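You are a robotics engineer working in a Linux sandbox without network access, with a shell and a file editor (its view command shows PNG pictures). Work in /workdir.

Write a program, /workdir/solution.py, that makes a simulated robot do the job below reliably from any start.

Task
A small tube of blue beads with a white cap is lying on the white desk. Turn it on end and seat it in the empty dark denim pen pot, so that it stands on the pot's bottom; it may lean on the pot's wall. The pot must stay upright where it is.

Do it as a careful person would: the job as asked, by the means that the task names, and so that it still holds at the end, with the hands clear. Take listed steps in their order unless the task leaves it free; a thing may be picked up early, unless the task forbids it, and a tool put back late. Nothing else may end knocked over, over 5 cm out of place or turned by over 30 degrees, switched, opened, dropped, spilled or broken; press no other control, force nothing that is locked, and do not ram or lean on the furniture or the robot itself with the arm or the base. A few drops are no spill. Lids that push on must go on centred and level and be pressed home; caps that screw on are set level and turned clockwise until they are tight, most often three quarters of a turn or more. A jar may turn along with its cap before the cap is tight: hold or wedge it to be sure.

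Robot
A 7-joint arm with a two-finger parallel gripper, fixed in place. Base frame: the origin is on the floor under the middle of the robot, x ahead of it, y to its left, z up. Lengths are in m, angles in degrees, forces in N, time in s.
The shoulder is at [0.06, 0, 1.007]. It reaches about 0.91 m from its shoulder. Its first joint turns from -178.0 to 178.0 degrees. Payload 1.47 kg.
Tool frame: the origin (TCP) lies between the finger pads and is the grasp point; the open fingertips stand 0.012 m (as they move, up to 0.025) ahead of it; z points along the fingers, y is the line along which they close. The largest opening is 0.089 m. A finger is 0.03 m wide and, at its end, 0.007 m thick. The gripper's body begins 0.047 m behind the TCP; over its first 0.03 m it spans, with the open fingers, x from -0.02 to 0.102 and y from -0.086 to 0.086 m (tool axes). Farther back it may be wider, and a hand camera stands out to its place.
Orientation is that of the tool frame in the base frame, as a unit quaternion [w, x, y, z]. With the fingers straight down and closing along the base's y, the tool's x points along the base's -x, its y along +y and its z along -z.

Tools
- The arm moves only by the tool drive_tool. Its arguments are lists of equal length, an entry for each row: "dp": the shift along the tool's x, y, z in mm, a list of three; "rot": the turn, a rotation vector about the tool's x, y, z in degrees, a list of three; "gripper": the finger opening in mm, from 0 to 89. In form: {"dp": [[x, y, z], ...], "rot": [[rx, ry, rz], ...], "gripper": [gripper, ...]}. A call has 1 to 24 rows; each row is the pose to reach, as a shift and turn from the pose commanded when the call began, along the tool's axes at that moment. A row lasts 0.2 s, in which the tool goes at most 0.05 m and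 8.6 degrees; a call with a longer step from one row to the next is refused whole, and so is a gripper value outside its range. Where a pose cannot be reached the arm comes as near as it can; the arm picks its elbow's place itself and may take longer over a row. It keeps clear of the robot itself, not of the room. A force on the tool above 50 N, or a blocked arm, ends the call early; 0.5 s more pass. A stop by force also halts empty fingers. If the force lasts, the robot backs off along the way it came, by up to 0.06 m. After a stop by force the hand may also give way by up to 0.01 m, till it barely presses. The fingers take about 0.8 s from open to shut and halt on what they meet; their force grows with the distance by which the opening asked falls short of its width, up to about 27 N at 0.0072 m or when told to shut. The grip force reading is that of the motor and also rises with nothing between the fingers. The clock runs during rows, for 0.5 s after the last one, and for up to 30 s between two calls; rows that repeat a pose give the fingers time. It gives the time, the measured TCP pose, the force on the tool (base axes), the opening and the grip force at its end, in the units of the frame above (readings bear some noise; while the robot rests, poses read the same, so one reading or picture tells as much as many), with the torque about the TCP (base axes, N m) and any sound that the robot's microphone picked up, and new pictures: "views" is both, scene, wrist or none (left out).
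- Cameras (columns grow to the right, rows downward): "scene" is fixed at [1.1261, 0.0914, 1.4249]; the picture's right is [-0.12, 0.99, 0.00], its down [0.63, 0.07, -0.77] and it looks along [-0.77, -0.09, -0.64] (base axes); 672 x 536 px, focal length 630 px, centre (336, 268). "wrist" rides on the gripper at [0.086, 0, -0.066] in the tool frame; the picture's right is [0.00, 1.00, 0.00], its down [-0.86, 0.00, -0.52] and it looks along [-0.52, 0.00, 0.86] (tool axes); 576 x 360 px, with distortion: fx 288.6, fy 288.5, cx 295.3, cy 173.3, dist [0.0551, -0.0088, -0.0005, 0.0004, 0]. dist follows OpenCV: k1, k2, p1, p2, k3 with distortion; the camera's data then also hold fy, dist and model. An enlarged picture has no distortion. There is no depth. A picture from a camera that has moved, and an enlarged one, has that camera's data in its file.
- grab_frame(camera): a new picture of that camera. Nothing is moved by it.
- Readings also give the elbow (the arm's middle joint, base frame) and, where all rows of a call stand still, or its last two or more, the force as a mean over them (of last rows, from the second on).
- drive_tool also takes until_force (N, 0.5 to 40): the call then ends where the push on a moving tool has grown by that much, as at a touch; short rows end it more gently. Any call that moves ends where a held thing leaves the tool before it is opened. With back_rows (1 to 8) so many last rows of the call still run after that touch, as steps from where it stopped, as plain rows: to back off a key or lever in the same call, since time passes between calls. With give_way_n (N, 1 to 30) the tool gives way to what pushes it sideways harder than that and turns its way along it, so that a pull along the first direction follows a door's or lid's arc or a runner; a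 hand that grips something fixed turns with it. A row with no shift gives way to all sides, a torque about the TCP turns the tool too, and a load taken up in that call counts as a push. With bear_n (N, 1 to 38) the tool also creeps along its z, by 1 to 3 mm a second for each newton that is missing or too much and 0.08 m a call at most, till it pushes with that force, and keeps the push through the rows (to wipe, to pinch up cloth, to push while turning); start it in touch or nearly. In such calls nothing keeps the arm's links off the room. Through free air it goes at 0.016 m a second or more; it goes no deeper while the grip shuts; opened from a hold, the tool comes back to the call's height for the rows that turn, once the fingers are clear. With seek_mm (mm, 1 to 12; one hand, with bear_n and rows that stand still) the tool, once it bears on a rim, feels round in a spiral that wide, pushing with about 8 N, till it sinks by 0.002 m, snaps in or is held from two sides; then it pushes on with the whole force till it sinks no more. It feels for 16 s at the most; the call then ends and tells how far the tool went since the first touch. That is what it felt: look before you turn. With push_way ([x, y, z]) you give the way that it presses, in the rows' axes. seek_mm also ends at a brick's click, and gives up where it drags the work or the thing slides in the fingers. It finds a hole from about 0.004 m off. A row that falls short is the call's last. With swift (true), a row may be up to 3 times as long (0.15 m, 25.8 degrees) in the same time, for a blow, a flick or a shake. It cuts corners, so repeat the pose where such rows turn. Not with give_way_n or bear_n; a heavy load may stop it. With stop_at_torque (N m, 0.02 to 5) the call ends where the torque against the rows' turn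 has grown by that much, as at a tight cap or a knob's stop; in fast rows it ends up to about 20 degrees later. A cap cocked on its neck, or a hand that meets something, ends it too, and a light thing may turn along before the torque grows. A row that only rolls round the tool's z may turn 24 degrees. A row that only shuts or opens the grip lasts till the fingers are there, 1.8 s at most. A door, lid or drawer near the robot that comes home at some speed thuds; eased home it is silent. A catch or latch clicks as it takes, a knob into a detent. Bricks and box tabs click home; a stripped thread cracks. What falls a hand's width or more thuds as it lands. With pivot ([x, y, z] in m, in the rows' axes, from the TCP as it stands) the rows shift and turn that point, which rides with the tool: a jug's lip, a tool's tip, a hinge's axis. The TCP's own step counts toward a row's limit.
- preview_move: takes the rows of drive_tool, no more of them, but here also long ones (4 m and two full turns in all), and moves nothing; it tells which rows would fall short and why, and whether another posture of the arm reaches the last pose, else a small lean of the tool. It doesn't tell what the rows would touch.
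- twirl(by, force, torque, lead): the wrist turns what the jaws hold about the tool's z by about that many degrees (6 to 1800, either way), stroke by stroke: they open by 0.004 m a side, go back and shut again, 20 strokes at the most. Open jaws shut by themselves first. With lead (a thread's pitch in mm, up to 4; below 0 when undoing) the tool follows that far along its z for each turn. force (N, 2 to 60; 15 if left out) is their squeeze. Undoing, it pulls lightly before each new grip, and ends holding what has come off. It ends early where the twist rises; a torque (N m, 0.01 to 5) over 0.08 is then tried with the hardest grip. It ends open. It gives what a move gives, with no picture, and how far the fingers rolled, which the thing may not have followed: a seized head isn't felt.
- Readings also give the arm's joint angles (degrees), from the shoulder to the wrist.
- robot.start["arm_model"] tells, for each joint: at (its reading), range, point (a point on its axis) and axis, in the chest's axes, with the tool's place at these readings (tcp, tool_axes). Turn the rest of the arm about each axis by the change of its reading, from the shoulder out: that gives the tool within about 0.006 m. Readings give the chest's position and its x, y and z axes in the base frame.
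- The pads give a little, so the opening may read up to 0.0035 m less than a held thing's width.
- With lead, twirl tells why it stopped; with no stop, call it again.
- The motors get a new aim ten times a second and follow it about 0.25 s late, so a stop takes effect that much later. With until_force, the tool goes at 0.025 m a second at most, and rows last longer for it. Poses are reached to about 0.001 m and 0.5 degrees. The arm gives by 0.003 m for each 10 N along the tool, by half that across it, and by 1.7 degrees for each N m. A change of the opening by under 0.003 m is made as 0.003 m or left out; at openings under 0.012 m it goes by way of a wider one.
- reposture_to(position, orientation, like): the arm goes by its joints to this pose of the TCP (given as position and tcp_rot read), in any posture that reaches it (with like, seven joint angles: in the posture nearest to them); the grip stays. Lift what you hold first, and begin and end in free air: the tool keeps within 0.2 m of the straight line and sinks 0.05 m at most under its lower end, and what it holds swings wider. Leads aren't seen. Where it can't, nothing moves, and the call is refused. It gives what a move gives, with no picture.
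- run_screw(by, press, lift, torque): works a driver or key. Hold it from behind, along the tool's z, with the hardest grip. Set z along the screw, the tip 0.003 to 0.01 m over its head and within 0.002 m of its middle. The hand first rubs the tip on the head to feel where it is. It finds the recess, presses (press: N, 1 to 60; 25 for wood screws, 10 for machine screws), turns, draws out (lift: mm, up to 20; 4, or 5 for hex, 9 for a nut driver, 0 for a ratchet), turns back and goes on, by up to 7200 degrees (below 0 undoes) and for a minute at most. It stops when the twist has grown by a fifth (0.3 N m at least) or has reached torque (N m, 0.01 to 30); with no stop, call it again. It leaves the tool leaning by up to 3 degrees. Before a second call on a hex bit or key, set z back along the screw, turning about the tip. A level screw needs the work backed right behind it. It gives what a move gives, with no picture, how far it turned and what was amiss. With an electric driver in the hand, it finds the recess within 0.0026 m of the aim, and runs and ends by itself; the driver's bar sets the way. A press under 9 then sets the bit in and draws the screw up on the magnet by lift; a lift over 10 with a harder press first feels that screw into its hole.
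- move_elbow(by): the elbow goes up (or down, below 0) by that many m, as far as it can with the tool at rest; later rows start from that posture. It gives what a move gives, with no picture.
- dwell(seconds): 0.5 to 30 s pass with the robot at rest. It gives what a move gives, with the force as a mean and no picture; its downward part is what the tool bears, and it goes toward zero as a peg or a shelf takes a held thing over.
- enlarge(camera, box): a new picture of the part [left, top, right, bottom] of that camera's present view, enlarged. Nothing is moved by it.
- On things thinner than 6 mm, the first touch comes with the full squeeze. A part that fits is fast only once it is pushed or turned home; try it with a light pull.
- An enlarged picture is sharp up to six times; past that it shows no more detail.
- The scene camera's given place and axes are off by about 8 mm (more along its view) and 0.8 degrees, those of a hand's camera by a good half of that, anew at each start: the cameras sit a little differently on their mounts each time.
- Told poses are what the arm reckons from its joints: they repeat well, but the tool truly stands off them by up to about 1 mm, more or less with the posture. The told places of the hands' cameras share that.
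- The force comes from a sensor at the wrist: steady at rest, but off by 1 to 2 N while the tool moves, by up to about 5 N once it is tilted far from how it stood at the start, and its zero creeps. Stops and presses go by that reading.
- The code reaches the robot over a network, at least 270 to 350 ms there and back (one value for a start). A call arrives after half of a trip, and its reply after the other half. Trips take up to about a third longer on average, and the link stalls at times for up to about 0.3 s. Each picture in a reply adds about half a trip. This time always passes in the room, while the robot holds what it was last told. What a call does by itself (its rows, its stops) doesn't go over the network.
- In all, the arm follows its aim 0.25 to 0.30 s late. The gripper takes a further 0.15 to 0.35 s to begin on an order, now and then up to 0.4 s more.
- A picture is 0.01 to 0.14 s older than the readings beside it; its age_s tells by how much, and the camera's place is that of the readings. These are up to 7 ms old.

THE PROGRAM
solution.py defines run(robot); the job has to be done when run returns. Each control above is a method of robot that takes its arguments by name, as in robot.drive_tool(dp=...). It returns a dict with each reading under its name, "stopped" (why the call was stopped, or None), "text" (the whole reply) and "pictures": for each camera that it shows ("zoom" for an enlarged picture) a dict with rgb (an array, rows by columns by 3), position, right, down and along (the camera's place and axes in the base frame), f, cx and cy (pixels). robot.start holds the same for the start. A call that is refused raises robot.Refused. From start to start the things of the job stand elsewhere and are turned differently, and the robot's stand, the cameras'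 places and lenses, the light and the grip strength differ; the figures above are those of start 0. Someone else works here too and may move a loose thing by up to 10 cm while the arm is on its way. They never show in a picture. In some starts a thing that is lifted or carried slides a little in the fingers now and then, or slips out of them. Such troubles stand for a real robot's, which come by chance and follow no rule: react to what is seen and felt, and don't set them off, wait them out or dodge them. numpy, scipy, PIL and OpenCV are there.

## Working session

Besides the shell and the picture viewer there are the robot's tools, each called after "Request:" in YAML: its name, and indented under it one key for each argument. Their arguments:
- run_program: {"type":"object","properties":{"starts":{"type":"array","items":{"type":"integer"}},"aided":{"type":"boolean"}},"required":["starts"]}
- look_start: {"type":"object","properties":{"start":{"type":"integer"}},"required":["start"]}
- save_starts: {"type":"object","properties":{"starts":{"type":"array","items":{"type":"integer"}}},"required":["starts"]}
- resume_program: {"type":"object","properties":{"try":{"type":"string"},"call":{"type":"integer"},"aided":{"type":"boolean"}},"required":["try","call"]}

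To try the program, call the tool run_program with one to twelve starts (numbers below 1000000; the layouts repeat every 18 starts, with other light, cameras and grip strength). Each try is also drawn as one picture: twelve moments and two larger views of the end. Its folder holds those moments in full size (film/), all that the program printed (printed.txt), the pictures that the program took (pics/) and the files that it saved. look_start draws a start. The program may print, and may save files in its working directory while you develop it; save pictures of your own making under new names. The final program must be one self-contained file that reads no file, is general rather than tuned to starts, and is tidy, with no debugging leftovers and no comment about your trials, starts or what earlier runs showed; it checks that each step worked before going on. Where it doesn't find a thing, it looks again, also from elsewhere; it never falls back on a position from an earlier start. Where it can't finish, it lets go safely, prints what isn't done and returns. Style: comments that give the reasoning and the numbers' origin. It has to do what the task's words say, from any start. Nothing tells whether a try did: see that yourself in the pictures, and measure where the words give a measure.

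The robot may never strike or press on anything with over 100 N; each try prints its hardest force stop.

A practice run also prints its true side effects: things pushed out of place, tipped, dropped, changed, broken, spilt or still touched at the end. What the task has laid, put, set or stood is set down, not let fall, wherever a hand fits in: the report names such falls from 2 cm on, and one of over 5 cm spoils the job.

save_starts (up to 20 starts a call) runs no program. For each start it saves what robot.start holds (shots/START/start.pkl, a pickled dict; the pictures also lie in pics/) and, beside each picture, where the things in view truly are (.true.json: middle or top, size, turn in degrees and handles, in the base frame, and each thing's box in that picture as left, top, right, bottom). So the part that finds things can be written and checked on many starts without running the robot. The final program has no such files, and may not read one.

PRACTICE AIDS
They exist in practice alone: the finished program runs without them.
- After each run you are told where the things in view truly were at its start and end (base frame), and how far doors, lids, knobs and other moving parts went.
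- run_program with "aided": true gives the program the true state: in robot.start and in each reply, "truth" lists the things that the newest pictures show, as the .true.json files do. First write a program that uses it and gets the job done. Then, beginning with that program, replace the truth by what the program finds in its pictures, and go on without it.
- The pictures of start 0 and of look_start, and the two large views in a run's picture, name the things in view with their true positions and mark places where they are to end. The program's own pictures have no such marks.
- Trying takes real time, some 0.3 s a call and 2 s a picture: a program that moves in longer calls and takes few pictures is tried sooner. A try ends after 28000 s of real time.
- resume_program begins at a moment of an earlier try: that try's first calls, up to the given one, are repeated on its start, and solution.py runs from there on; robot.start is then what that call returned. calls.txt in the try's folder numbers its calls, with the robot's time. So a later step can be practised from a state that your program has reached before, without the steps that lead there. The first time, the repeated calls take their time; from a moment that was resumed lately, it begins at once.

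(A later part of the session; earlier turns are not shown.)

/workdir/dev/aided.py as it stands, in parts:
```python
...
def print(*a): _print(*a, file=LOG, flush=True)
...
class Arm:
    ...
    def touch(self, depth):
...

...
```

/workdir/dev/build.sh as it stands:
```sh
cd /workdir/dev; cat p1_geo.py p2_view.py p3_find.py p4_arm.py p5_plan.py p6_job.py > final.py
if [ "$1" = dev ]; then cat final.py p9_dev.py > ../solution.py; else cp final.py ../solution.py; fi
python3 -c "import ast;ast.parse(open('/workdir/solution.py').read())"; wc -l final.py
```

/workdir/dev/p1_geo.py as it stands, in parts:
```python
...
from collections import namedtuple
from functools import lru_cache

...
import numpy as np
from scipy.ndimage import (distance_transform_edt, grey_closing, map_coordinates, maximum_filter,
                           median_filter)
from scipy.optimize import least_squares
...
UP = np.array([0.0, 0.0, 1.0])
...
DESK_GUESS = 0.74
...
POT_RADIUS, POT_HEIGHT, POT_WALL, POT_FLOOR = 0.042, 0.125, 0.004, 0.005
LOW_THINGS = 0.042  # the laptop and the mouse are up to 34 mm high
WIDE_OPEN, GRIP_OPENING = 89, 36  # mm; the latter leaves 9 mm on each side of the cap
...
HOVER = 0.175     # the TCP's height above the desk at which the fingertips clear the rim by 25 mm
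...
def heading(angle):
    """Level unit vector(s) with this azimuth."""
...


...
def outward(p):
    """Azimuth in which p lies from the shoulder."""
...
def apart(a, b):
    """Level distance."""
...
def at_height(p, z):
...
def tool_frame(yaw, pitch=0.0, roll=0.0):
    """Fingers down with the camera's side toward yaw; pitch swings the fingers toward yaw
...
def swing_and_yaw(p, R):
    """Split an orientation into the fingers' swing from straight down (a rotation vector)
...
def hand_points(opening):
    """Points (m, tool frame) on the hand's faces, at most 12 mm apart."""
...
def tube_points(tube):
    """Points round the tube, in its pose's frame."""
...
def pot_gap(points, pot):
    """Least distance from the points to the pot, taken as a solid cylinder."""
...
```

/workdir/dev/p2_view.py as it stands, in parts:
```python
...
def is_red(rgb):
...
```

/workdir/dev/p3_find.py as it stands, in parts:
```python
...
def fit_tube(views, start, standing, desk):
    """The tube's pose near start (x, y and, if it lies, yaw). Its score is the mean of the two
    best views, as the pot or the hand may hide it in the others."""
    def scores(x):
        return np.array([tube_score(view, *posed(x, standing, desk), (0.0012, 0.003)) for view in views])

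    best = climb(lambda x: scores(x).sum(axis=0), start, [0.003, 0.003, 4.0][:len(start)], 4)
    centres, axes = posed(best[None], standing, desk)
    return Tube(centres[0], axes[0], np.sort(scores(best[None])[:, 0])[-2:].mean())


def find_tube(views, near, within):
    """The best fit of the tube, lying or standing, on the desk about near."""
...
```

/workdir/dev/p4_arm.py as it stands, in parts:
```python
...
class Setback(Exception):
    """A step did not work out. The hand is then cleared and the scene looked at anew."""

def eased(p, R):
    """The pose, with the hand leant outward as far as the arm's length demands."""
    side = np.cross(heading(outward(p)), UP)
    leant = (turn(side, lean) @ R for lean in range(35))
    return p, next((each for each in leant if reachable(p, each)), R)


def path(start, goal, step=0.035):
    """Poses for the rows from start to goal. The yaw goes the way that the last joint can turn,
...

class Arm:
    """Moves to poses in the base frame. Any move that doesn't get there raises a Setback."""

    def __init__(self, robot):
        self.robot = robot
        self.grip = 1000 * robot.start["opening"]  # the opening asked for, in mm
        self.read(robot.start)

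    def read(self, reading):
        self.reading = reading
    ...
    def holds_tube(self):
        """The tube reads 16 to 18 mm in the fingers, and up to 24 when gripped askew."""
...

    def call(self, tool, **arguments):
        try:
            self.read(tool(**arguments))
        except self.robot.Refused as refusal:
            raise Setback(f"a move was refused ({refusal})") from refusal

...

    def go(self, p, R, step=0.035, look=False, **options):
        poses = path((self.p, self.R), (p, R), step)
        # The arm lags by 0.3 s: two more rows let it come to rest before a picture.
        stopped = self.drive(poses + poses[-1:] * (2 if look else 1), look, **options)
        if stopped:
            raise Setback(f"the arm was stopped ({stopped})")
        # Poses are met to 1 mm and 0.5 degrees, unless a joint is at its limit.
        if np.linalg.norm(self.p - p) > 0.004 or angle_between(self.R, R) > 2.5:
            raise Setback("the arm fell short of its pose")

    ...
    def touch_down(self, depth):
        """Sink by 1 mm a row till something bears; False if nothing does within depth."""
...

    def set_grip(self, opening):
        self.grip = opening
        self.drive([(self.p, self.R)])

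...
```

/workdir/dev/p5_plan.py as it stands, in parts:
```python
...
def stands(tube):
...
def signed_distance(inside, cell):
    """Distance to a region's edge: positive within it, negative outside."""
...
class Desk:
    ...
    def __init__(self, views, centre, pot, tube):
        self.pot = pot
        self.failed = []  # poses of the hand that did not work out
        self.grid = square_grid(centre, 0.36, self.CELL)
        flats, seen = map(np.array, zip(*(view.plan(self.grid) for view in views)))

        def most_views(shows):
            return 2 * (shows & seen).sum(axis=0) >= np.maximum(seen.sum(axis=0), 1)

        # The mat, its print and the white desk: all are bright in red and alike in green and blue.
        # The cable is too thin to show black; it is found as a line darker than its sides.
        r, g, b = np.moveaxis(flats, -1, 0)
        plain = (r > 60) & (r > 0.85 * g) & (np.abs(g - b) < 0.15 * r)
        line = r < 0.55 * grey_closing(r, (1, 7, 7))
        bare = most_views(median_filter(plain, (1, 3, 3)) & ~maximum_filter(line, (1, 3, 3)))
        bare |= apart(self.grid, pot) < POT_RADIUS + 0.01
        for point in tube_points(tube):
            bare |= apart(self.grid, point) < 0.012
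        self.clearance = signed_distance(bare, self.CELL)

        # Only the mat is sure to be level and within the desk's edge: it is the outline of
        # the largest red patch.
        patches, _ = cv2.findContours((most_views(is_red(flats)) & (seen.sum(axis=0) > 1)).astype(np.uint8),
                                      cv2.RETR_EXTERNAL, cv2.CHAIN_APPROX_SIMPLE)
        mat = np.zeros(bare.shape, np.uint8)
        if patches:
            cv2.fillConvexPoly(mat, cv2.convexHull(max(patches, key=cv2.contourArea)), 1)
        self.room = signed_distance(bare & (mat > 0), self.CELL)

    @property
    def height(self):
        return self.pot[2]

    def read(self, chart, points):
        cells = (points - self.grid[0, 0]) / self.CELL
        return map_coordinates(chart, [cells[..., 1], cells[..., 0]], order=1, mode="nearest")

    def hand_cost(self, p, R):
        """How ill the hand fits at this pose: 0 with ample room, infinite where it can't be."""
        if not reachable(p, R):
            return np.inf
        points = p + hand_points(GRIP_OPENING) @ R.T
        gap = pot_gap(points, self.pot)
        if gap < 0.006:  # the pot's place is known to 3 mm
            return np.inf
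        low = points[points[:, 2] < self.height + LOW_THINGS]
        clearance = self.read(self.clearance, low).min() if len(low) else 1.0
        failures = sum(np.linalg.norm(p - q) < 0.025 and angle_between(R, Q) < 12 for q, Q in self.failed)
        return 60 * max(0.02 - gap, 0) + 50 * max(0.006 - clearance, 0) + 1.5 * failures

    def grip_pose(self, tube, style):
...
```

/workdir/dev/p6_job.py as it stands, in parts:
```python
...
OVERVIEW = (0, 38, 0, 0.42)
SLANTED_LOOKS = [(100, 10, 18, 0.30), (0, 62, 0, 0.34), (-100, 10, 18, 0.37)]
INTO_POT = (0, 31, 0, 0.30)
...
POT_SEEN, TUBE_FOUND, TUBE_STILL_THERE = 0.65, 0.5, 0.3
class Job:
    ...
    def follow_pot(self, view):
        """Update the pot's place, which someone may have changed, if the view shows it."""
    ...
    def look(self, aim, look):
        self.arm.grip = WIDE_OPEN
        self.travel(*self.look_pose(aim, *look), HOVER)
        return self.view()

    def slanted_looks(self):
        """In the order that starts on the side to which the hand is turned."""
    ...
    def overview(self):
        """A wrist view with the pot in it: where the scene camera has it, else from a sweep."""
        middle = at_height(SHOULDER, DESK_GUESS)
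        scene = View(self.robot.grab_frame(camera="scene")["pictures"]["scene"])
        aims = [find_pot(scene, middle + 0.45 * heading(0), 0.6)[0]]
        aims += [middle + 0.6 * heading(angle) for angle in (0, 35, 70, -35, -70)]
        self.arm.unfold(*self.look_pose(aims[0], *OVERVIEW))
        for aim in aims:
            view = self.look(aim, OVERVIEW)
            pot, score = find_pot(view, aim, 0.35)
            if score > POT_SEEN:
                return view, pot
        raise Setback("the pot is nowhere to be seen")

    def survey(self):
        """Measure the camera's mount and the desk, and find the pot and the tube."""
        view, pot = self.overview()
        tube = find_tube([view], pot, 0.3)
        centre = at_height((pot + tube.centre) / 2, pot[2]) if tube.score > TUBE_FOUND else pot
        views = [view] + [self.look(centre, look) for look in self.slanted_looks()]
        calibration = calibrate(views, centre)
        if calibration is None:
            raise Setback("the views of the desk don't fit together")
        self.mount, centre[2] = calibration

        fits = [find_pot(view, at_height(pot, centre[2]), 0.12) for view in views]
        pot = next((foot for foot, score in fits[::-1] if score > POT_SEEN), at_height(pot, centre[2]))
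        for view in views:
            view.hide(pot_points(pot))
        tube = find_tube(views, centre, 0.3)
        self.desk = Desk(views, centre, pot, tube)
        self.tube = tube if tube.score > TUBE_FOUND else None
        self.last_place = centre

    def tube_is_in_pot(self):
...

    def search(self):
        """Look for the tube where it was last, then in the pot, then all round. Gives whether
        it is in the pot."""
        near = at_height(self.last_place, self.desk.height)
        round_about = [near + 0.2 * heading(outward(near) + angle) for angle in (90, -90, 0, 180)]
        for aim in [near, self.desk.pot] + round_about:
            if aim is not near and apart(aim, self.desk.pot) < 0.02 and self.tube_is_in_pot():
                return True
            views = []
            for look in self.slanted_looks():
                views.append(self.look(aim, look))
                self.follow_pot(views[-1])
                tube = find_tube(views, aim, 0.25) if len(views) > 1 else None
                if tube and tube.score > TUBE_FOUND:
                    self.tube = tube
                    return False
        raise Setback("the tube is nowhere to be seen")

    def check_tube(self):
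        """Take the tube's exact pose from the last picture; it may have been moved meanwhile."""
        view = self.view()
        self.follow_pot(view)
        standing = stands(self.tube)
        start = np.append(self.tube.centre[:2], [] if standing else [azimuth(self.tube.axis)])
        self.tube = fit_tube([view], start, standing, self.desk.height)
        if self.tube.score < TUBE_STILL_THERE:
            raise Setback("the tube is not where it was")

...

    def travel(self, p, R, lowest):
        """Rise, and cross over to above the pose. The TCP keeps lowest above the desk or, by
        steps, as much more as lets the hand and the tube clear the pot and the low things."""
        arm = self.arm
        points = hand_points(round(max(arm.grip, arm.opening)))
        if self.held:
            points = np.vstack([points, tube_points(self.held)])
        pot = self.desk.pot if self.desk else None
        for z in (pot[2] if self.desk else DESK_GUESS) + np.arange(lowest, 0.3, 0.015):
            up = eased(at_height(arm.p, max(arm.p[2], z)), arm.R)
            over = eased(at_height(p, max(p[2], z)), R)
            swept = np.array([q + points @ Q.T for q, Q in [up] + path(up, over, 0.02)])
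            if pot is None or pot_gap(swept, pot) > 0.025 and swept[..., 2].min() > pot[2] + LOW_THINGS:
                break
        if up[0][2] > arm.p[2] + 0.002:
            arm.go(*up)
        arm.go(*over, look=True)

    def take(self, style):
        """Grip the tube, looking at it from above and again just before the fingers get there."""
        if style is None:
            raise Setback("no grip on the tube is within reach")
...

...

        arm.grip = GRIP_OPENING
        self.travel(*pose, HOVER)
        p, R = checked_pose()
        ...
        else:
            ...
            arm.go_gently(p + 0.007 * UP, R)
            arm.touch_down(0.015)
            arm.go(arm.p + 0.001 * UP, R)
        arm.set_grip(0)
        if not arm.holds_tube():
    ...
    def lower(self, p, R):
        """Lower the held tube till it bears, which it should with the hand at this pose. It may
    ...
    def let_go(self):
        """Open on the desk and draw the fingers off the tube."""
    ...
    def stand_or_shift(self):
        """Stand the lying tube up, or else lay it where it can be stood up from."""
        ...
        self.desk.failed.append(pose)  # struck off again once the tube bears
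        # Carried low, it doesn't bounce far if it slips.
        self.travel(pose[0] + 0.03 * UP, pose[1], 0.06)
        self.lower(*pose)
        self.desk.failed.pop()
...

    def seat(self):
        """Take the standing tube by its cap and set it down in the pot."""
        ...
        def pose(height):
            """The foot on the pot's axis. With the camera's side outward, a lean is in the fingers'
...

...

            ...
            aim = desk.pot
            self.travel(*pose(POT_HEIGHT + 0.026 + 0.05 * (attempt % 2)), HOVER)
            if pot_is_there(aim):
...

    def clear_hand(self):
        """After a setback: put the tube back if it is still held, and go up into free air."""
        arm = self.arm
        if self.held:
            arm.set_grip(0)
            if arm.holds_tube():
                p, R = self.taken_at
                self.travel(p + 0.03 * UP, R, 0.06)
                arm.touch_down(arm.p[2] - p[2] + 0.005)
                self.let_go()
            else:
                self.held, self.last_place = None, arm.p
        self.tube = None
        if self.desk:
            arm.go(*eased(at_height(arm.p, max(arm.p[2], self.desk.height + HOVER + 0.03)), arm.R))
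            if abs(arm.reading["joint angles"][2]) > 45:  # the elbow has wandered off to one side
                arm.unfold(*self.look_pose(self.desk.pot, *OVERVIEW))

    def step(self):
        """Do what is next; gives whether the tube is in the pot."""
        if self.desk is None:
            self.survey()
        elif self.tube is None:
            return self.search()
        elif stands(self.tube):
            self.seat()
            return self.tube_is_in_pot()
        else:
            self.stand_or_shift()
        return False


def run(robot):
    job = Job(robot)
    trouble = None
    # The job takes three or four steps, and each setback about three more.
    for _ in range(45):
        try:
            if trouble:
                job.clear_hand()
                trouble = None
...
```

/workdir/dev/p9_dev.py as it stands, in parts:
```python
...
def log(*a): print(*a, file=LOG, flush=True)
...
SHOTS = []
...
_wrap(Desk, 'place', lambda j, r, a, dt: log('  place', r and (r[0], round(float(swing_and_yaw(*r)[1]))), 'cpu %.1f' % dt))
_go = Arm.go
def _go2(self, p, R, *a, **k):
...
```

View /workdir/pics/m1.png

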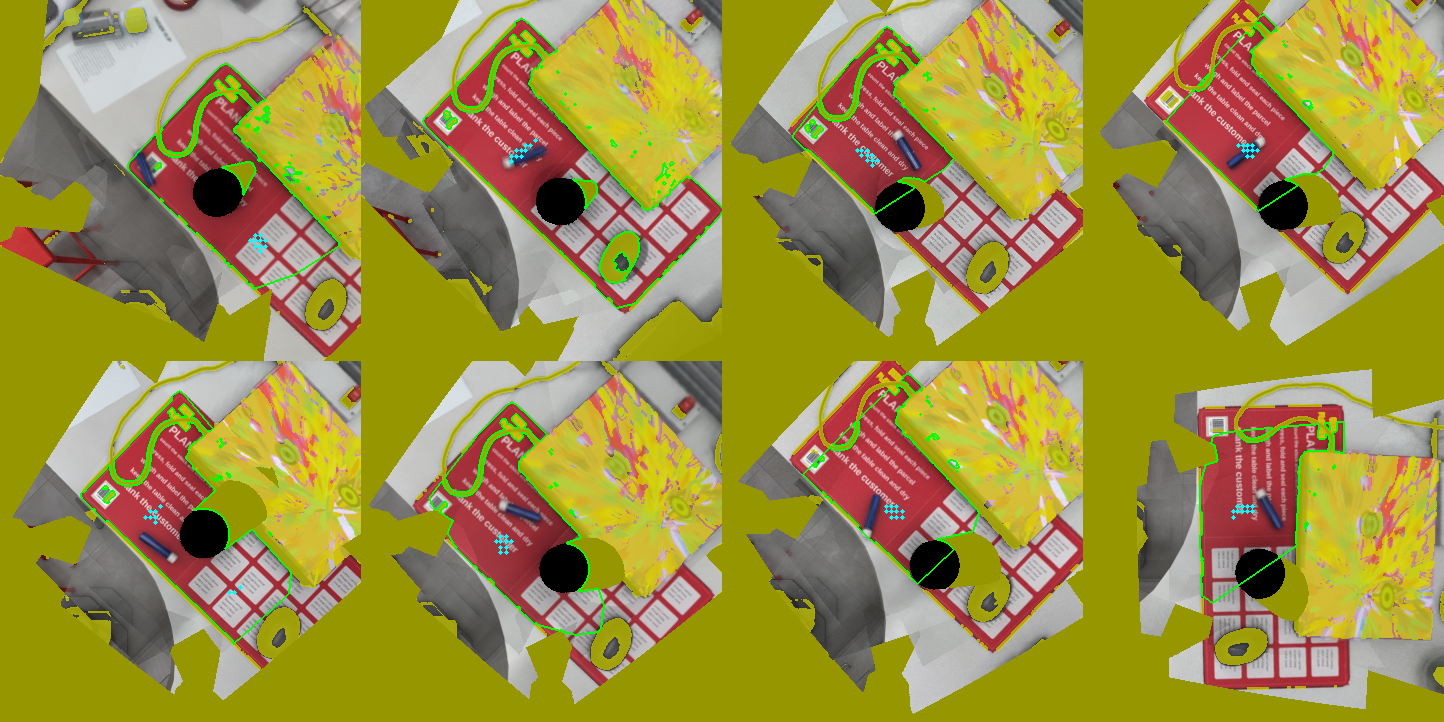

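```bash
cd /workdir; cat > dev/ed.py <<'EOF'
def sub(f,a,b):
    s=open('/workdir/dev/'+f).read(); assert s.count(a)==1,(f,a,s.count(a)); open('/workdir/dev/'+f,'w').write(s.replace(a,b))
def between(f,a,b,new):
    s=open('/workdir/dev/'+f).read(); i=s.index(a); j=s.index(b,i) if b else len(s); open('/workdir/dev/'+f,'w').write(s[:i]+new+s[j:])
EOF
python3 - <<'EOF'
exec(open('/workdir/dev/ed.py').read())
sub('p1_geo.py','''from scipy.ndimage import (distance_transform_edt, grey_closing, map_coordinates, maximum_filter,
                           median_filter)''','from scipy import ndimage')
for f in ('p2_view.py','p5_plan.py'):
    import re
    s=open('/workdir/dev/'+f).read()
    s=re.sub(r'\b(distance_transform_edt|grey_closing|map_coordinates|maximum_filter|median_filter)\(',r'ndimage.\1(',s)
    open('/workdir/dev/'+f,'w').write(s)
sub('p3_find.py','[0.003, 0.003, 4.0][:len(start)], 4)','[0.005, 0.005, 5.0][:len(start)], 5)')
between('p5_plan.py','        # Only the mat is sure','    @property','''        # Only the mat is sure to be level and within the desk's edge. It is the outline of the
        # largest red patch; the pot may hide the link between its parts.
        red = most_views(is_red(flats)) & (seen.sum(axis=0) > 1)
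        patches, _ = ndimage.label(red | (apart(self.grid, pot) < POT_RADIUS + 0.02))
        mat = np.zeros(bare.shape, np.uint8)
        if red.any():
            largest = red & (patches == np.bincount(patches[red]).argmax())
            cv2.fillConvexPoly(mat, cv2.convexHull(cv2.findNonZero(largest.astype(np.uint8))), 1)
        self.room = signed_distance(bare & (mat > 0), self.CELL)

''')
sub('p5_plan.py','''        return 60 * max(0.02 - gap, 0) + 50 * max(0.006 - clearance, 0) + 1.5 * failures
''','''        # Leant outward by some 30 degrees the hand is in line with the forearm, which makes the
        # wrist and the elbow swing about.
        bend = np.degrees(np.arccos(np.clip(R[:, 2] @ tool_frame(outward(p), 30)[:, 2], -1, 1)))
        return (60 * max(0.02 - gap, 0) + 50 * max(0.006 - clearance, 0) + 0.01 * max(28 - bend, 0)
                + 1.5 * failures)
''')
sub('p4_arm.py','''def eased(p, R):''','''class NotFound(Setback):
    """A whole search has come to nothing."""


def eased(p, R):''')
sub('p4_arm.py','''class Arm:
''','''def rows_for(poses, p0, R0):
    """Poses as the shifts (mm) and turns from (p0, R0) that drive_tool takes."""
    return {"dp": [(1000 * R0.T @ (p - p0)).tolist() for p, _ in poses],
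            "rot": [Rotation.from_matrix(R0.T @ R).as_rotvec(degrees=True).tolist() for _, R in poses]}


class Arm:
''')
between('p4_arm.py','    def call(self','    def go(self','''    def is_twisted(self):
        """Whether the elbow has wandered off to one side, or the wrist has turned over."""
        joints = self.reading["joint angles"]
        return abs(joints[2]) > 40 or abs(joints[4]) > 110

    def call(self, tool, **arguments):
        try:
            return tool(**arguments)
        except self.robot.Refused as refusal:
            raise Setback(f"a move was refused ({refusal})") from refusal

    def can_follow(self, poses):
        rows = poses[::-int(np.ceil(len(poses) / 24))][::-1]
        preview = self.call(self.robot.preview_move, gripper=[self.grip] * len(rows),
                            **rows_for(rows, self.p, self.R))
        return not any(letter.isdigit() for letter in preview["would fall short"])  # no row is named

    def drive(self, poses, look=False, **options):
        """Run through the poses; gives why the arm stopped early, or None."""
        start = self.p, self.R
        held = self.holds_tube()
        for first in range(0, len(poses), 24):
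            rows = poses[first:first + 24]
            if look and first + 24 >= len(poses):
                options["views"] = "wrist"
            self.read(self.call(self.robot.drive_tool, gripper=[self.grip] * len(rows),
                                **rows_for(rows, *start), **options))
            if held and not self.holds_tube():
                raise Setback("the tube slipped out of the fingers")
            if self.reading["stopped"]:
                break
            start = rows[-1]
        return self.reading["stopped"]

''')
between('p4_arm.py','    def set_grip',None,'''    def rise(self, z):
        """Straight up to the height z, or as near to it as the arm's posture allows."""
        if self.p[2] < z:
            self.drive(path((self.p, self.R), eased(at_height(self.p, z), self.R)))

    def set_grip(self, opening):
        self.grip = opening
        self.drive([(self.p, self.R)])

    def unfold(self, p, R):
        """Go through free air to a pose, ending with the elbow up over the line from the shoulder
        and the forearm unrolled, where no joint is near its limit."""
        like = [outward(p), 0, 0, 90, 0, 60, -swing_and_yaw(p, R)[1]]
        self.read(self.call(self.robot.reposture_to, position=p.tolist(), like=[float(a) for a in like],
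                            orientation=np.roll(Rotation.from_matrix(R).as_quat(), 1).tolist()))
''')
sub('p6_job.py','[(100, 10, 18, 0.30), (0, 62, 0, 0.34), (-100, 10, 18, 0.37)]','[(100, 10, 18, 0.33), (0, 4, 0, 0.28), (-100, 10, 18, 0.37)]')
sub('p6_job.py','raise Setback("the pot is nowhere','raise NotFound("the pot is nowhere')
sub('p6_job.py','''raise Setback("the views of the desk''','''raise NotFound("the views of the desk''')
between('p6_job.py','    def search(self)','    def check_tube','''    def finds_tube_near(self, aim):
        views = []
        for look in self.slanted_looks():
            views.append(self.look(aim, look))
            self.follow_pot(views[-1])
            if len(views) > 1:
                tube = find_tube(views, aim, 0.25)
                if tube.score > TUBE_FOUND:
                    self.tube = tube
                    return True
        return False

    def search(self):
        """Look for the tube where it was last, then in the pot, then all round. Gives whether
        it is in the pot."""
        near = at_height(self.last_place, self.desk.height)
        if self.finds_tube_near(near):
            return False
        if self.tube_is_in_pot():
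            return True
        if any(self.finds_tube_near(near + 0.2 * heading(outward(near) + angle)) for angle in (90, -90, 180, 0)):
            return False
        raise NotFound("the tube is nowhere to be seen")

''')
between('p6_job.py','    def travel(self','    def take(self','''    def travel(self, p, R):
        """Rise, cross over to above the pose and take a picture there. The tube is carried as low
        as the pot and the low things allow, so that it doesn't bounce far if it slips."""
        arm = self.arm
        desk = self.desk.height if self.desk else DESK_GUESS
        for z in desk + (np.arange(0.06, 0.28, 0.015) if self.held else np.array([HOVER])):
            up = eased(at_height(arm.p, max(arm.p[2], z)), arm.R)
            over = eased(at_height(p, max(p[2], z)), R)
            if not self.held or self.carry_is_clear([up] + path(up, over, 0.02)):
                break
        route = path((arm.p, arm.R), up) + path(up, over) + path(over, (p, R))
        if (arm.is_twisted() and not self.held) or not arm.can_follow(route):
            # Going by the joints, the hand may sink by 0.05 m, and the tube hangs 0.1 m under it.
            high = desk + POT_HEIGHT + 0.17
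            arm.rise(high)
            arm.unfold(*eased(at_height(p, high), R))
        elif up[0][2] > arm.p[2] + 0.002:
            arm.go(*up)
        arm.go(*over, look=True)

    def carry_is_clear(self, poses):
        points = np.vstack([hand_points(GRIP_OPENING), tube_points(self.held)])
        swept = np.array([p + points @ R.T for p, R in poses])
        return pot_gap(swept, self.desk.pot) > 0.025 and swept[..., 2].min() > self.desk.height + LOW_THINGS

''')
s=open('/workdir/dev/p6_job.py').read()
s=s.replace('*look), HOVER)','*look))').replace('self.travel(*pose, HOVER)','self.travel(*pose)').replace('(attempt % 2)), HOVER)','(attempt % 2)))')
s=s.replace('''        # Carried low, it doesn't bounce far if it slips.
        self.travel(pose[0] + 0.03 * UP, pose[1], 0.06)
''','''        self.travel(*pose)
''')
open('/workdir/dev/p6_job.py','w').write(s)
sub('p6_job.py','''            arm.touch_down(0.015)
            arm.go(arm.p + 0.001 * UP, R)
''','''            if not arm.touch_down(0.015):
                raise Setback("the fingers found no desk under the tube")
            # What lies under a finger can only make the desk feel higher, so a lower height is
            # the truer one. The arm runs on by 1.5 mm after the touch.
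            sunk = np.clip(p[2] - arm.p[2] - 0.0015, 0, 0.004) * UP
            desk.pot, self.tube = desk.pot - sunk, self.tube._replace(centre=self.tube.centre - sunk)
            arm.go(arm.p + 0.001 * UP, R)
''')
between('p6_job.py','    def clear_hand',None,'''    def clear_hand(self):
        """After a setback: put the tube down if it is still held, and go up into free air."""
        arm = self.arm
        if self.held and arm.holds_tube():
            try:
                self.travel(*self.taken_at)
                self.lower(*self.taken_at)
            except Setback:
                if arm.holds_tube():  # with no way back, it is set down where the hand is
                    arm.touch_down(arm.p[2] - self.desk.height)
            if arm.holds_tube():
                self.let_go()
        if self.held:
            self.held, self.last_place = None, arm.p
        self.tube = None
        if self.desk:
            arm.rise(self.desk.height + HOVER)

    def work(self):
        """Go on from whatever state the tube is in, until it is seen in the pot."""
        if self.desk is None:
            self.survey()
        for _ in range(5):  # three grips are enough: to shift it, to stand it up and to seat it
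            if self.tube is None and self.search():
                return
            if stands(self.tube):
                self.seat()
                if self.tube_is_in_pot():
                    return
            else:
                self.stand_or_shift()
        raise Setback("the tube is getting no nearer to the pot")


def run(robot):
    job = Job(robot)
    setbacks = []
    while len(setbacks) < 20 and sum(isinstance(each, NotFound) for each in setbacks) < 3:
        try:
            job.work()
            print("The tube is in the pot.")
            return
        except Setback as setback:
            setbacks.append(setback)
            print(f"Setback: {setback}.")
        with suppress(Setback):  # the next move meets the same trouble, if it lasts
            job.clear_hand()
    print(f"Not done: the tube is not in the pot, as {setbacks[-1]}.")
''')
sub('p1_geo.py','from functools import','from contextlib import suppress\nfrom functools import')
sub('p9_dev.py','_go = Arm.go','''_call = Arm.call
def _call2(self, tool, **a):
    r = _call(self, tool, **a)
    if 'would fall short' in r and (len(SHOTS) == 0 or any(c.isdigit() for c in r['would fall short'])): log('  PREVIEW', r['text'])
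    return r
Arm.call = _call2
_go = Arm.go''')
EOF
bash dev/build.sh dev
```

```text
1112 final.py
```

Request:
run_program:
  starts: [17,15,3,12]
  aided: true

```text
start 17: the program crashed; ended at 5 s after 3 calls; force stops 0; side effects: none; picture: runs/009_start17/film.png
truly, at the start (base frame, m): tube of seed beads middle [0.325, 0.571, 0.751], turned 23.0 degrees; denim pen pot middle [0.471, 0.52, 0.805], turned 176.0 degrees
truly, at the end (base frame, m): tube of seed beads middle [0.325, 0.571, 0.751], turned 23.0 degrees; denim pen pot middle [0.471, 0.52, 0.805], turned 176.0 degrees; desk mat middle [0.594, 0.484, 0.741], turned -43.0 degrees; laptop cord middle [0.469, 0.733, 0.747]; mouse middle [0.684, 0.301, 0.759], turned -30.0 degrees; laptop lid middle [0.707, 0.602, 0.767], turned to -0.0 degrees (shut 0.0, open 105.0); laptop middle [0.707, 0.601, 0.75], turned -47.0 degrees
truly, parts that move: laptop lid turns from 0 (shut) to 105 (open) degrees: -0 at the start, -0 to -0 on the way, -0 at the end
Traceback (most recent call last):
  File "solution.py", line 1177, in run
    try: _run(robot)
         ~~~~^^^^^^^
  File "solution.py", line 1104, in run
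    job.work()
    ~~~~~~~~^^
  File "solution.py", line 1086, in work
    self.survey()
    ~~~~~~~~~~~^^
  File "solution.py", line 1126, in g
    r = f(self, *a, **k)
  File "solution.py", line 863, in survey
    view, pot = self.overview()
                ~~~~~~~~~~~~~^^
  File "solution.py", line 855, in overview
    view = self.look(aim, OVERVIEW)
  File "solution.py", line 840, in look
    self.travel(*self.look_pose(aim, *look))
    ~~~~~~~~~~~^^^^^^^^^^^^^^^^^^^^^^^^^^^^^
  File "solution.py", line 936, in travel
    if (arm.is_twisted() and not self.held) or not arm.can_follow(route):
                                                   ~~~~~~~~~~~~~~^^^^^^^
  File "solution.py", line 581, in can_follow
    return not any(letter.isdigit() for letter in preview["would fall short"])  # no row is named
                                                  ~~~~~~~^^^^^^^^^^^^^^^^^^^^
KeyError: 'would fall short'

start 15: the program crashed; ended at 5 s after 3 calls; force stops 0; side effects: none; picture: runs/009_start15/film.png
truly, at the start (base frame, m): tube of seed beads middle [0.494, 0.427, 0.751], turned 111.0 degrees; denim pen pot middle [0.567, 0.341, 0.805], turned 117.0 degrees
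truly, at the end (base frame, m): tube of seed beads middle [0.494, 0.427, 0.751], turned 111.0 degrees; denim pen pot middle [0.567, 0.341, 0.805], turned 117.0 degrees; desk mat middle [0.594, 0.413, 0.741], turned -43.0 degrees; mouse middle [0.684, 0.231, 0.759], turned -30.0 degrees; laptop lid middle [0.707, 0.531, 0.767], turned to -0.0 degrees (shut 0.0, open 105.0); laptop middle [0.707, 0.531, 0.75], turned -47.0 degrees
truly, parts that move: laptop lid turns from 0 (shut) to 105 (open) degrees: -0 at the start, -0 to -0 on the way, -0 at the end
Traceback (most recent call last):
  File "solution.py", line 1177, in run
    try: _run(robot)
         ~~~~^^^^^^^
  File "solution.py", line 1104, in run
    job.work()
    ~~~~~~~~^^
  File "solution.py", line 1086, in work
    self.survey()
    ~~~~~~~~~~~^^
  File "solution.py", line 1126, in g
    r = f(self, *a, **k)
  File "solution.py", line 863, in survey
    view, pot = self.overview()
                ~~~~~~~~~~~~~^^
  File "solution.py", line 855, in overview
    view = self.look(aim, OVERVIEW)
  File "solution.py", line 840, in look
    self.travel(*self.look_pose(aim, *look))
    ~~~~~~~~~~~^^^^^^^^^^^^^^^^^^^^^^^^^^^^^
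  File "solution.py", line 936, in travel
    if (arm.is_twisted() and not self.held) or not arm.can_follow(route):
                                                   ~~~~~~~~~~~~~~^^^^^^^
  File "solution.py", line 581, in can_follow
    return not any(letter.isdigit() for letter in preview["would fall short"])  # no row is named
                                                  ~~~~~~~^^^^^^^^^^^^^^^^^^^^
KeyError: 'would fall short'

start 3: the program crashed; ended at 4 s after 3 calls; force stops 0; side effects: none; picture: runs/009_start3/film.png
truly, at the start (base frame, m): tube of seed beads middle [0.336, 0.578, 0.751], turned -127.0 degrees; denim pen pot middle [0.495, 0.438, 0.805], turned -172.0 degrees
truly, at the end (base frame, m): tube of seed beads middle [0.336, 0.578, 0.751], turned -127.0 degrees; denim pen pot middle [0.495, 0.438, 0.805], turned -172.0 degrees; desk mat middle [0.594, 0.484, 0.741], turned -43.0 degrees; mouse middle [0.684, 0.301, 0.759], turned -30.0 degrees; laptop lid middle [0.707, 0.601, 0.767], turned to -0.0 degrees (shut 0.0, open 105.0); laptop middle [0.707, 0.601, 0.75], turned -47.0 degrees
truly, parts that move: laptop lid turns from 0 (shut) to 105 (open) degrees: -0 at the start, -0 to -0 on the way, -0 at the end
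Traceback (most recent call last):
  File "solution.py", line 1177, in run
    try: _run(robot)
         ~~~~^^^^^^^
  File "solution.py", line 1104, in run
    job.work()
    ~~~~~~~~^^
  File "solution.py", line 1086, in work
    self.survey()
    ~~~~~~~~~~~^^
  File "solution.py", line 1126, in g
    r = f(self, *a, **k)
  File "solution.py", line 863, in survey
    view, pot = self.overview()
                ~~~~~~~~~~~~~^^
  File "solution.py", line 855, in overview
    view = self.look(aim, OVERVIEW)
  File "solution.py", line 840, in look
    self.travel(*self.look_pose(aim, *look))
    ~~~~~~~~~~~^^^^^^^^^^^^^^^^^^^^^^^^^^^^^
  File "solution.py", line 936, in travel
    if (arm.is_twisted() and not self.held) or not arm.can_follow(route):
                                                   ~~~~~~~~~~~~~~^^^^^^^
  File "solution.py", line 581, in can_follow
    return not any(letter.isdigit() for letter in preview["would fall short"])  # no row is named
                                                  ~~~~~~~^^^^^^^^^^^^^^^^^^^^
KeyError: 'would fall short'

start 12: the program crashed; ended at 5 s after 3 calls; force stops 0; side effects: none; picture: runs/009_start12/film.png
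truly, at the start (base frame, m): tube of seed beads middle [0.75, 0.046, 0.751], turned 30.0 degrees; denim pen pot middle [0.731, -0.08, 0.805], turned 13.0 degrees
truly, at the end (base frame, m): tube of seed beads middle [0.75, 0.046, 0.751], turned 30.0 degrees; denim pen pot middle [0.731, -0.08, 0.805], turned 13.0 degrees; mouse middle [0.697, -0.221, 0.759], turned -75.0 degrees; desk mat middle [0.762, -0.028, 0.741], turned -89.0 degrees; laptop lid middle [0.925, -0.025, 0.767], turned to -0.0 degrees (shut 0.0, open 105.0); laptop middle [0.925, -0.025, 0.75], turned -92.0 degrees
truly, parts that move: laptop lid turns from 0 (shut) to 105 (open) degrees: -0 at the start, -0 to -0 on the way, -0 at the end
Traceback (most recent call last):
  File "solution.py", line 1177, in run
    try: _run(robot)
         ~~~~^^^^^^^
  File "solution.py", line 1104, in run
    job.work()
    ~~~~~~~~^^
  File "solution.py", line 1086, in work
    self.survey()
    ~~~~~~~~~~~^^
  File "solution.py", line 1126, in g
    r = f(self, *a, **k)
  File "solution.py", line 863, in survey
    view, pot = self.overview()
                ~~~~~~~~~~~~~^^
  File "solution.py", line 855, in overview
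    view = self.look(aim, OVERVIEW)
  File "solution.py", line 840, in look
    self.travel(*self.look_pose(aim, *look))
    ~~~~~~~~~~~^^^^^^^^^^^^^^^^^^^^^^^^^^^^^
  File "solution.py", line 936, in travel
    if (arm.is_twisted() and not self.held) or not arm.can_follow(route):
                                                   ~~~~~~~~~~~~~~^^^^^^^
  File "solution.py", line 581, in can_follow
    return not any(letter.isdigit() for letter in preview["would fall short"])  # no row is named
                                                  ~~~~~~~^^^^^^^^^^^^^^^^^^^^
KeyError: 'would fall short'
```

```bash
cd /workdir; python3 - <<'EOF'
exec(open('/workdir/dev/ed.py').read())
sub('p4_arm.py','''return not any(letter.isdigit() for letter in preview["would fall short"])  # no row is named''','''return "would fall short" not in preview''')
EOF
bash dev/build.sh dev
cat > dev/lg.sh <<'EOF'
for d in "$@"; do for e in /workdir/runs/$d*; do echo "== $(basename $e)"; grep -v "  pot \|  view\|  touch True\|LETGO\|CLEARED" $e/log.txt | cut -c1-190; done; done
EOF
```

```text
1112 final.py
```

Request:
run_program:
  starts: [17,3,12]
  aided: true

```text
start 17: the program ran to its end; ended at 553 s after 233 calls; force stops 0; side effects: none; picture: runs/010_start17/film.png
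truly, at the start (base frame, m): tube of seed beads middle [0.325, 0.571, 0.751], turned 23.0 degrees; denim pen pot middle [0.471, 0.52, 0.805], turned 176.0 degrees
truly, at the end (base frame, m): tube of seed beads middle [0.471, 0.52, 0.787], turned -38.0 degrees; denim pen pot middle [0.471, 0.52, 0.805], turned 176.0 degrees; desk mat middle [0.594, 0.484, 0.741], turned -43.0 degrees; laptop cord middle [0.469, 0.733, 0.747]; laptop lid middle [0.707, 0.602, 0.767], turned to -0.0 degrees (shut 0.0, open 105.0); laptop middle [0.707, 0.602, 0.75], turned -47.0 degrees; mouse middle [0.684, 0.301, 0.759], turned -30.0 degrees; order slip middle [0.279, 0.8, 0.74], its own corners [[0.147, 0.806, 0.74], [0.223, 0.679, 0.74], [0.411, 0.793, 0.74], [0.335, 0.92, 0.74]], 100% lying open
truly, parts that move: laptop lid turns from 0 (shut) to 105 (open) degrees: -0 at the start, -0 to -0 on the way, -0 at the end; stapler arm turns from 0 (shut) to 7 (open) degrees: -0 at the start, -0 to -0 on the way, -0 at the end; printer output tray slides from 0 (shut) to 85 (open) mm: 75 at the start, 75 to 75 on the way, 75 at the end; printer power key slides from 0 (shut) to 3 (open) mm: -0 at the start, -0 to -0 on the way, -0 at the end; extension board switch turns from -7 (shut) to 7 (open) degrees: 7 at the start, 7 to 7 on the way, 7 at the end; printer copy key slides from 0 (shut) to 3 (open) mm: -0 at the start, -0 to -0 on the way, -0 at the end
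Setback: the tube slipped out of the fingers.
Setback: a move was refused (it found no way there; nothing moved).
Setback: a move was refused (it found no way there; nothing moved).
Setback: a move was refused (it found no way there; nothing moved).
Setback: a move was refused (it found no way there; nothing moved).
Setback: a move was refused (it found no way there; nothing moved).
Setback: a move was refused (it found no way there; nothing moved).
Setback: the tube slipped out of the fingers.
Setback: the tube slipped out of the fingers.
The tube is in the pot.

start 3: the program ran to its end; ended at 164 s after 62 calls; force stops 0; side effects: none; picture: runs/010_start3/film.png
truly, at the start (base frame, m): tube of seed beads middle [0.336, 0.578, 0.751], turned -127.0 degrees; denim pen pot middle [0.495, 0.438, 0.805], turned -172.0 degrees
truly, at the end (base frame, m): tube of seed beads middle [0.497, 0.44, 0.787], turned -44.0 degrees; denim pen pot middle [0.495, 0.438, 0.805], turned -172.0 degrees; desk mat middle [0.594, 0.484, 0.741], turned -44.0 degrees; mouse middle [0.684, 0.301, 0.759], turned -30.0 degrees; laptop lid middle [0.707, 0.601, 0.767], turned to -0.0 degrees (shut 0.0, open 105.0); laptop middle [0.707, 0.601, 0.75], turned -47.0 degrees; laptop cord middle [0.47, 0.733, 0.747]
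truly, parts that move: laptop lid turns from 0 (shut) to 105 (open) degrees: -0 at the start, -0 to -0 on the way, -0 at the end; stapler arm turns from 0 (shut) to 7 (open) degrees: -0 at the start, -0 to -0 on the way, -0 at the end
The tube is in the pot.

start 12: the program ran to its end; ended at 114 s after 44 calls; force stops 0; side effects: none; picture: runs/010_start12/film.png
truly, at the start (base frame, m): tube of seed beads middle [0.75, 0.046, 0.751], turned 30.0 degrees; denim pen pot middle [0.731, -0.08, 0.805], turned 13.0 degrees
truly, at the end (base frame, m): tube of seed beads middle [0.729, -0.08, 0.787], turned -97.0 degrees; denim pen pot middle [0.731, -0.08, 0.805], turned 13.0 degrees; desk mat middle [0.762, -0.028, 0.741], turned -89.0 degrees; mouse middle [0.697, -0.221, 0.759], turned -75.0 degrees; laptop lid middle [0.925, -0.025, 0.767], turned to -0.0 degrees (shut 0.0, open 105.0); laptop middle [0.925, -0.025, 0.75], turned -92.0 degrees; printer output tray middle [0.605, -0.421, 0.761], slid to 0.075 (shut 0.0, open 0.085); laptop cord middle [0.851, 0.236, 0.747]; printer power key middle [0.798, -0.47, 0.884], slid to -0.0 (shut 0.0, open 0.003); printer copy key middle [0.798, -0.5, 0.884], slid to -0.0 (shut 0.0, open 0.003)
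truly, parts that move: laptop lid turns from 0 (shut) to 105 (open) degrees: -0 at the start, -0 to -0 on the way, -0 at the end; printer output tray slides from 0 (shut) to 85 (open) mm: 75 at the start, 75 to 75 on the way, 75 at the end; printer power key slides from 0 (shut) to 3 (open) mm: -0 at the start, -0 to -0 on the way, -0 at the end; extension board switch turns from -7 (shut) to 7 (open) degrees: 7 at the start, 7 to 7 on the way, 7 at the end; printer copy key slides from 0 (shut) to 3 (open) mm: -0 at the start, -0 to -0 on the way, -0 at the end
The tube is in the pot.
```

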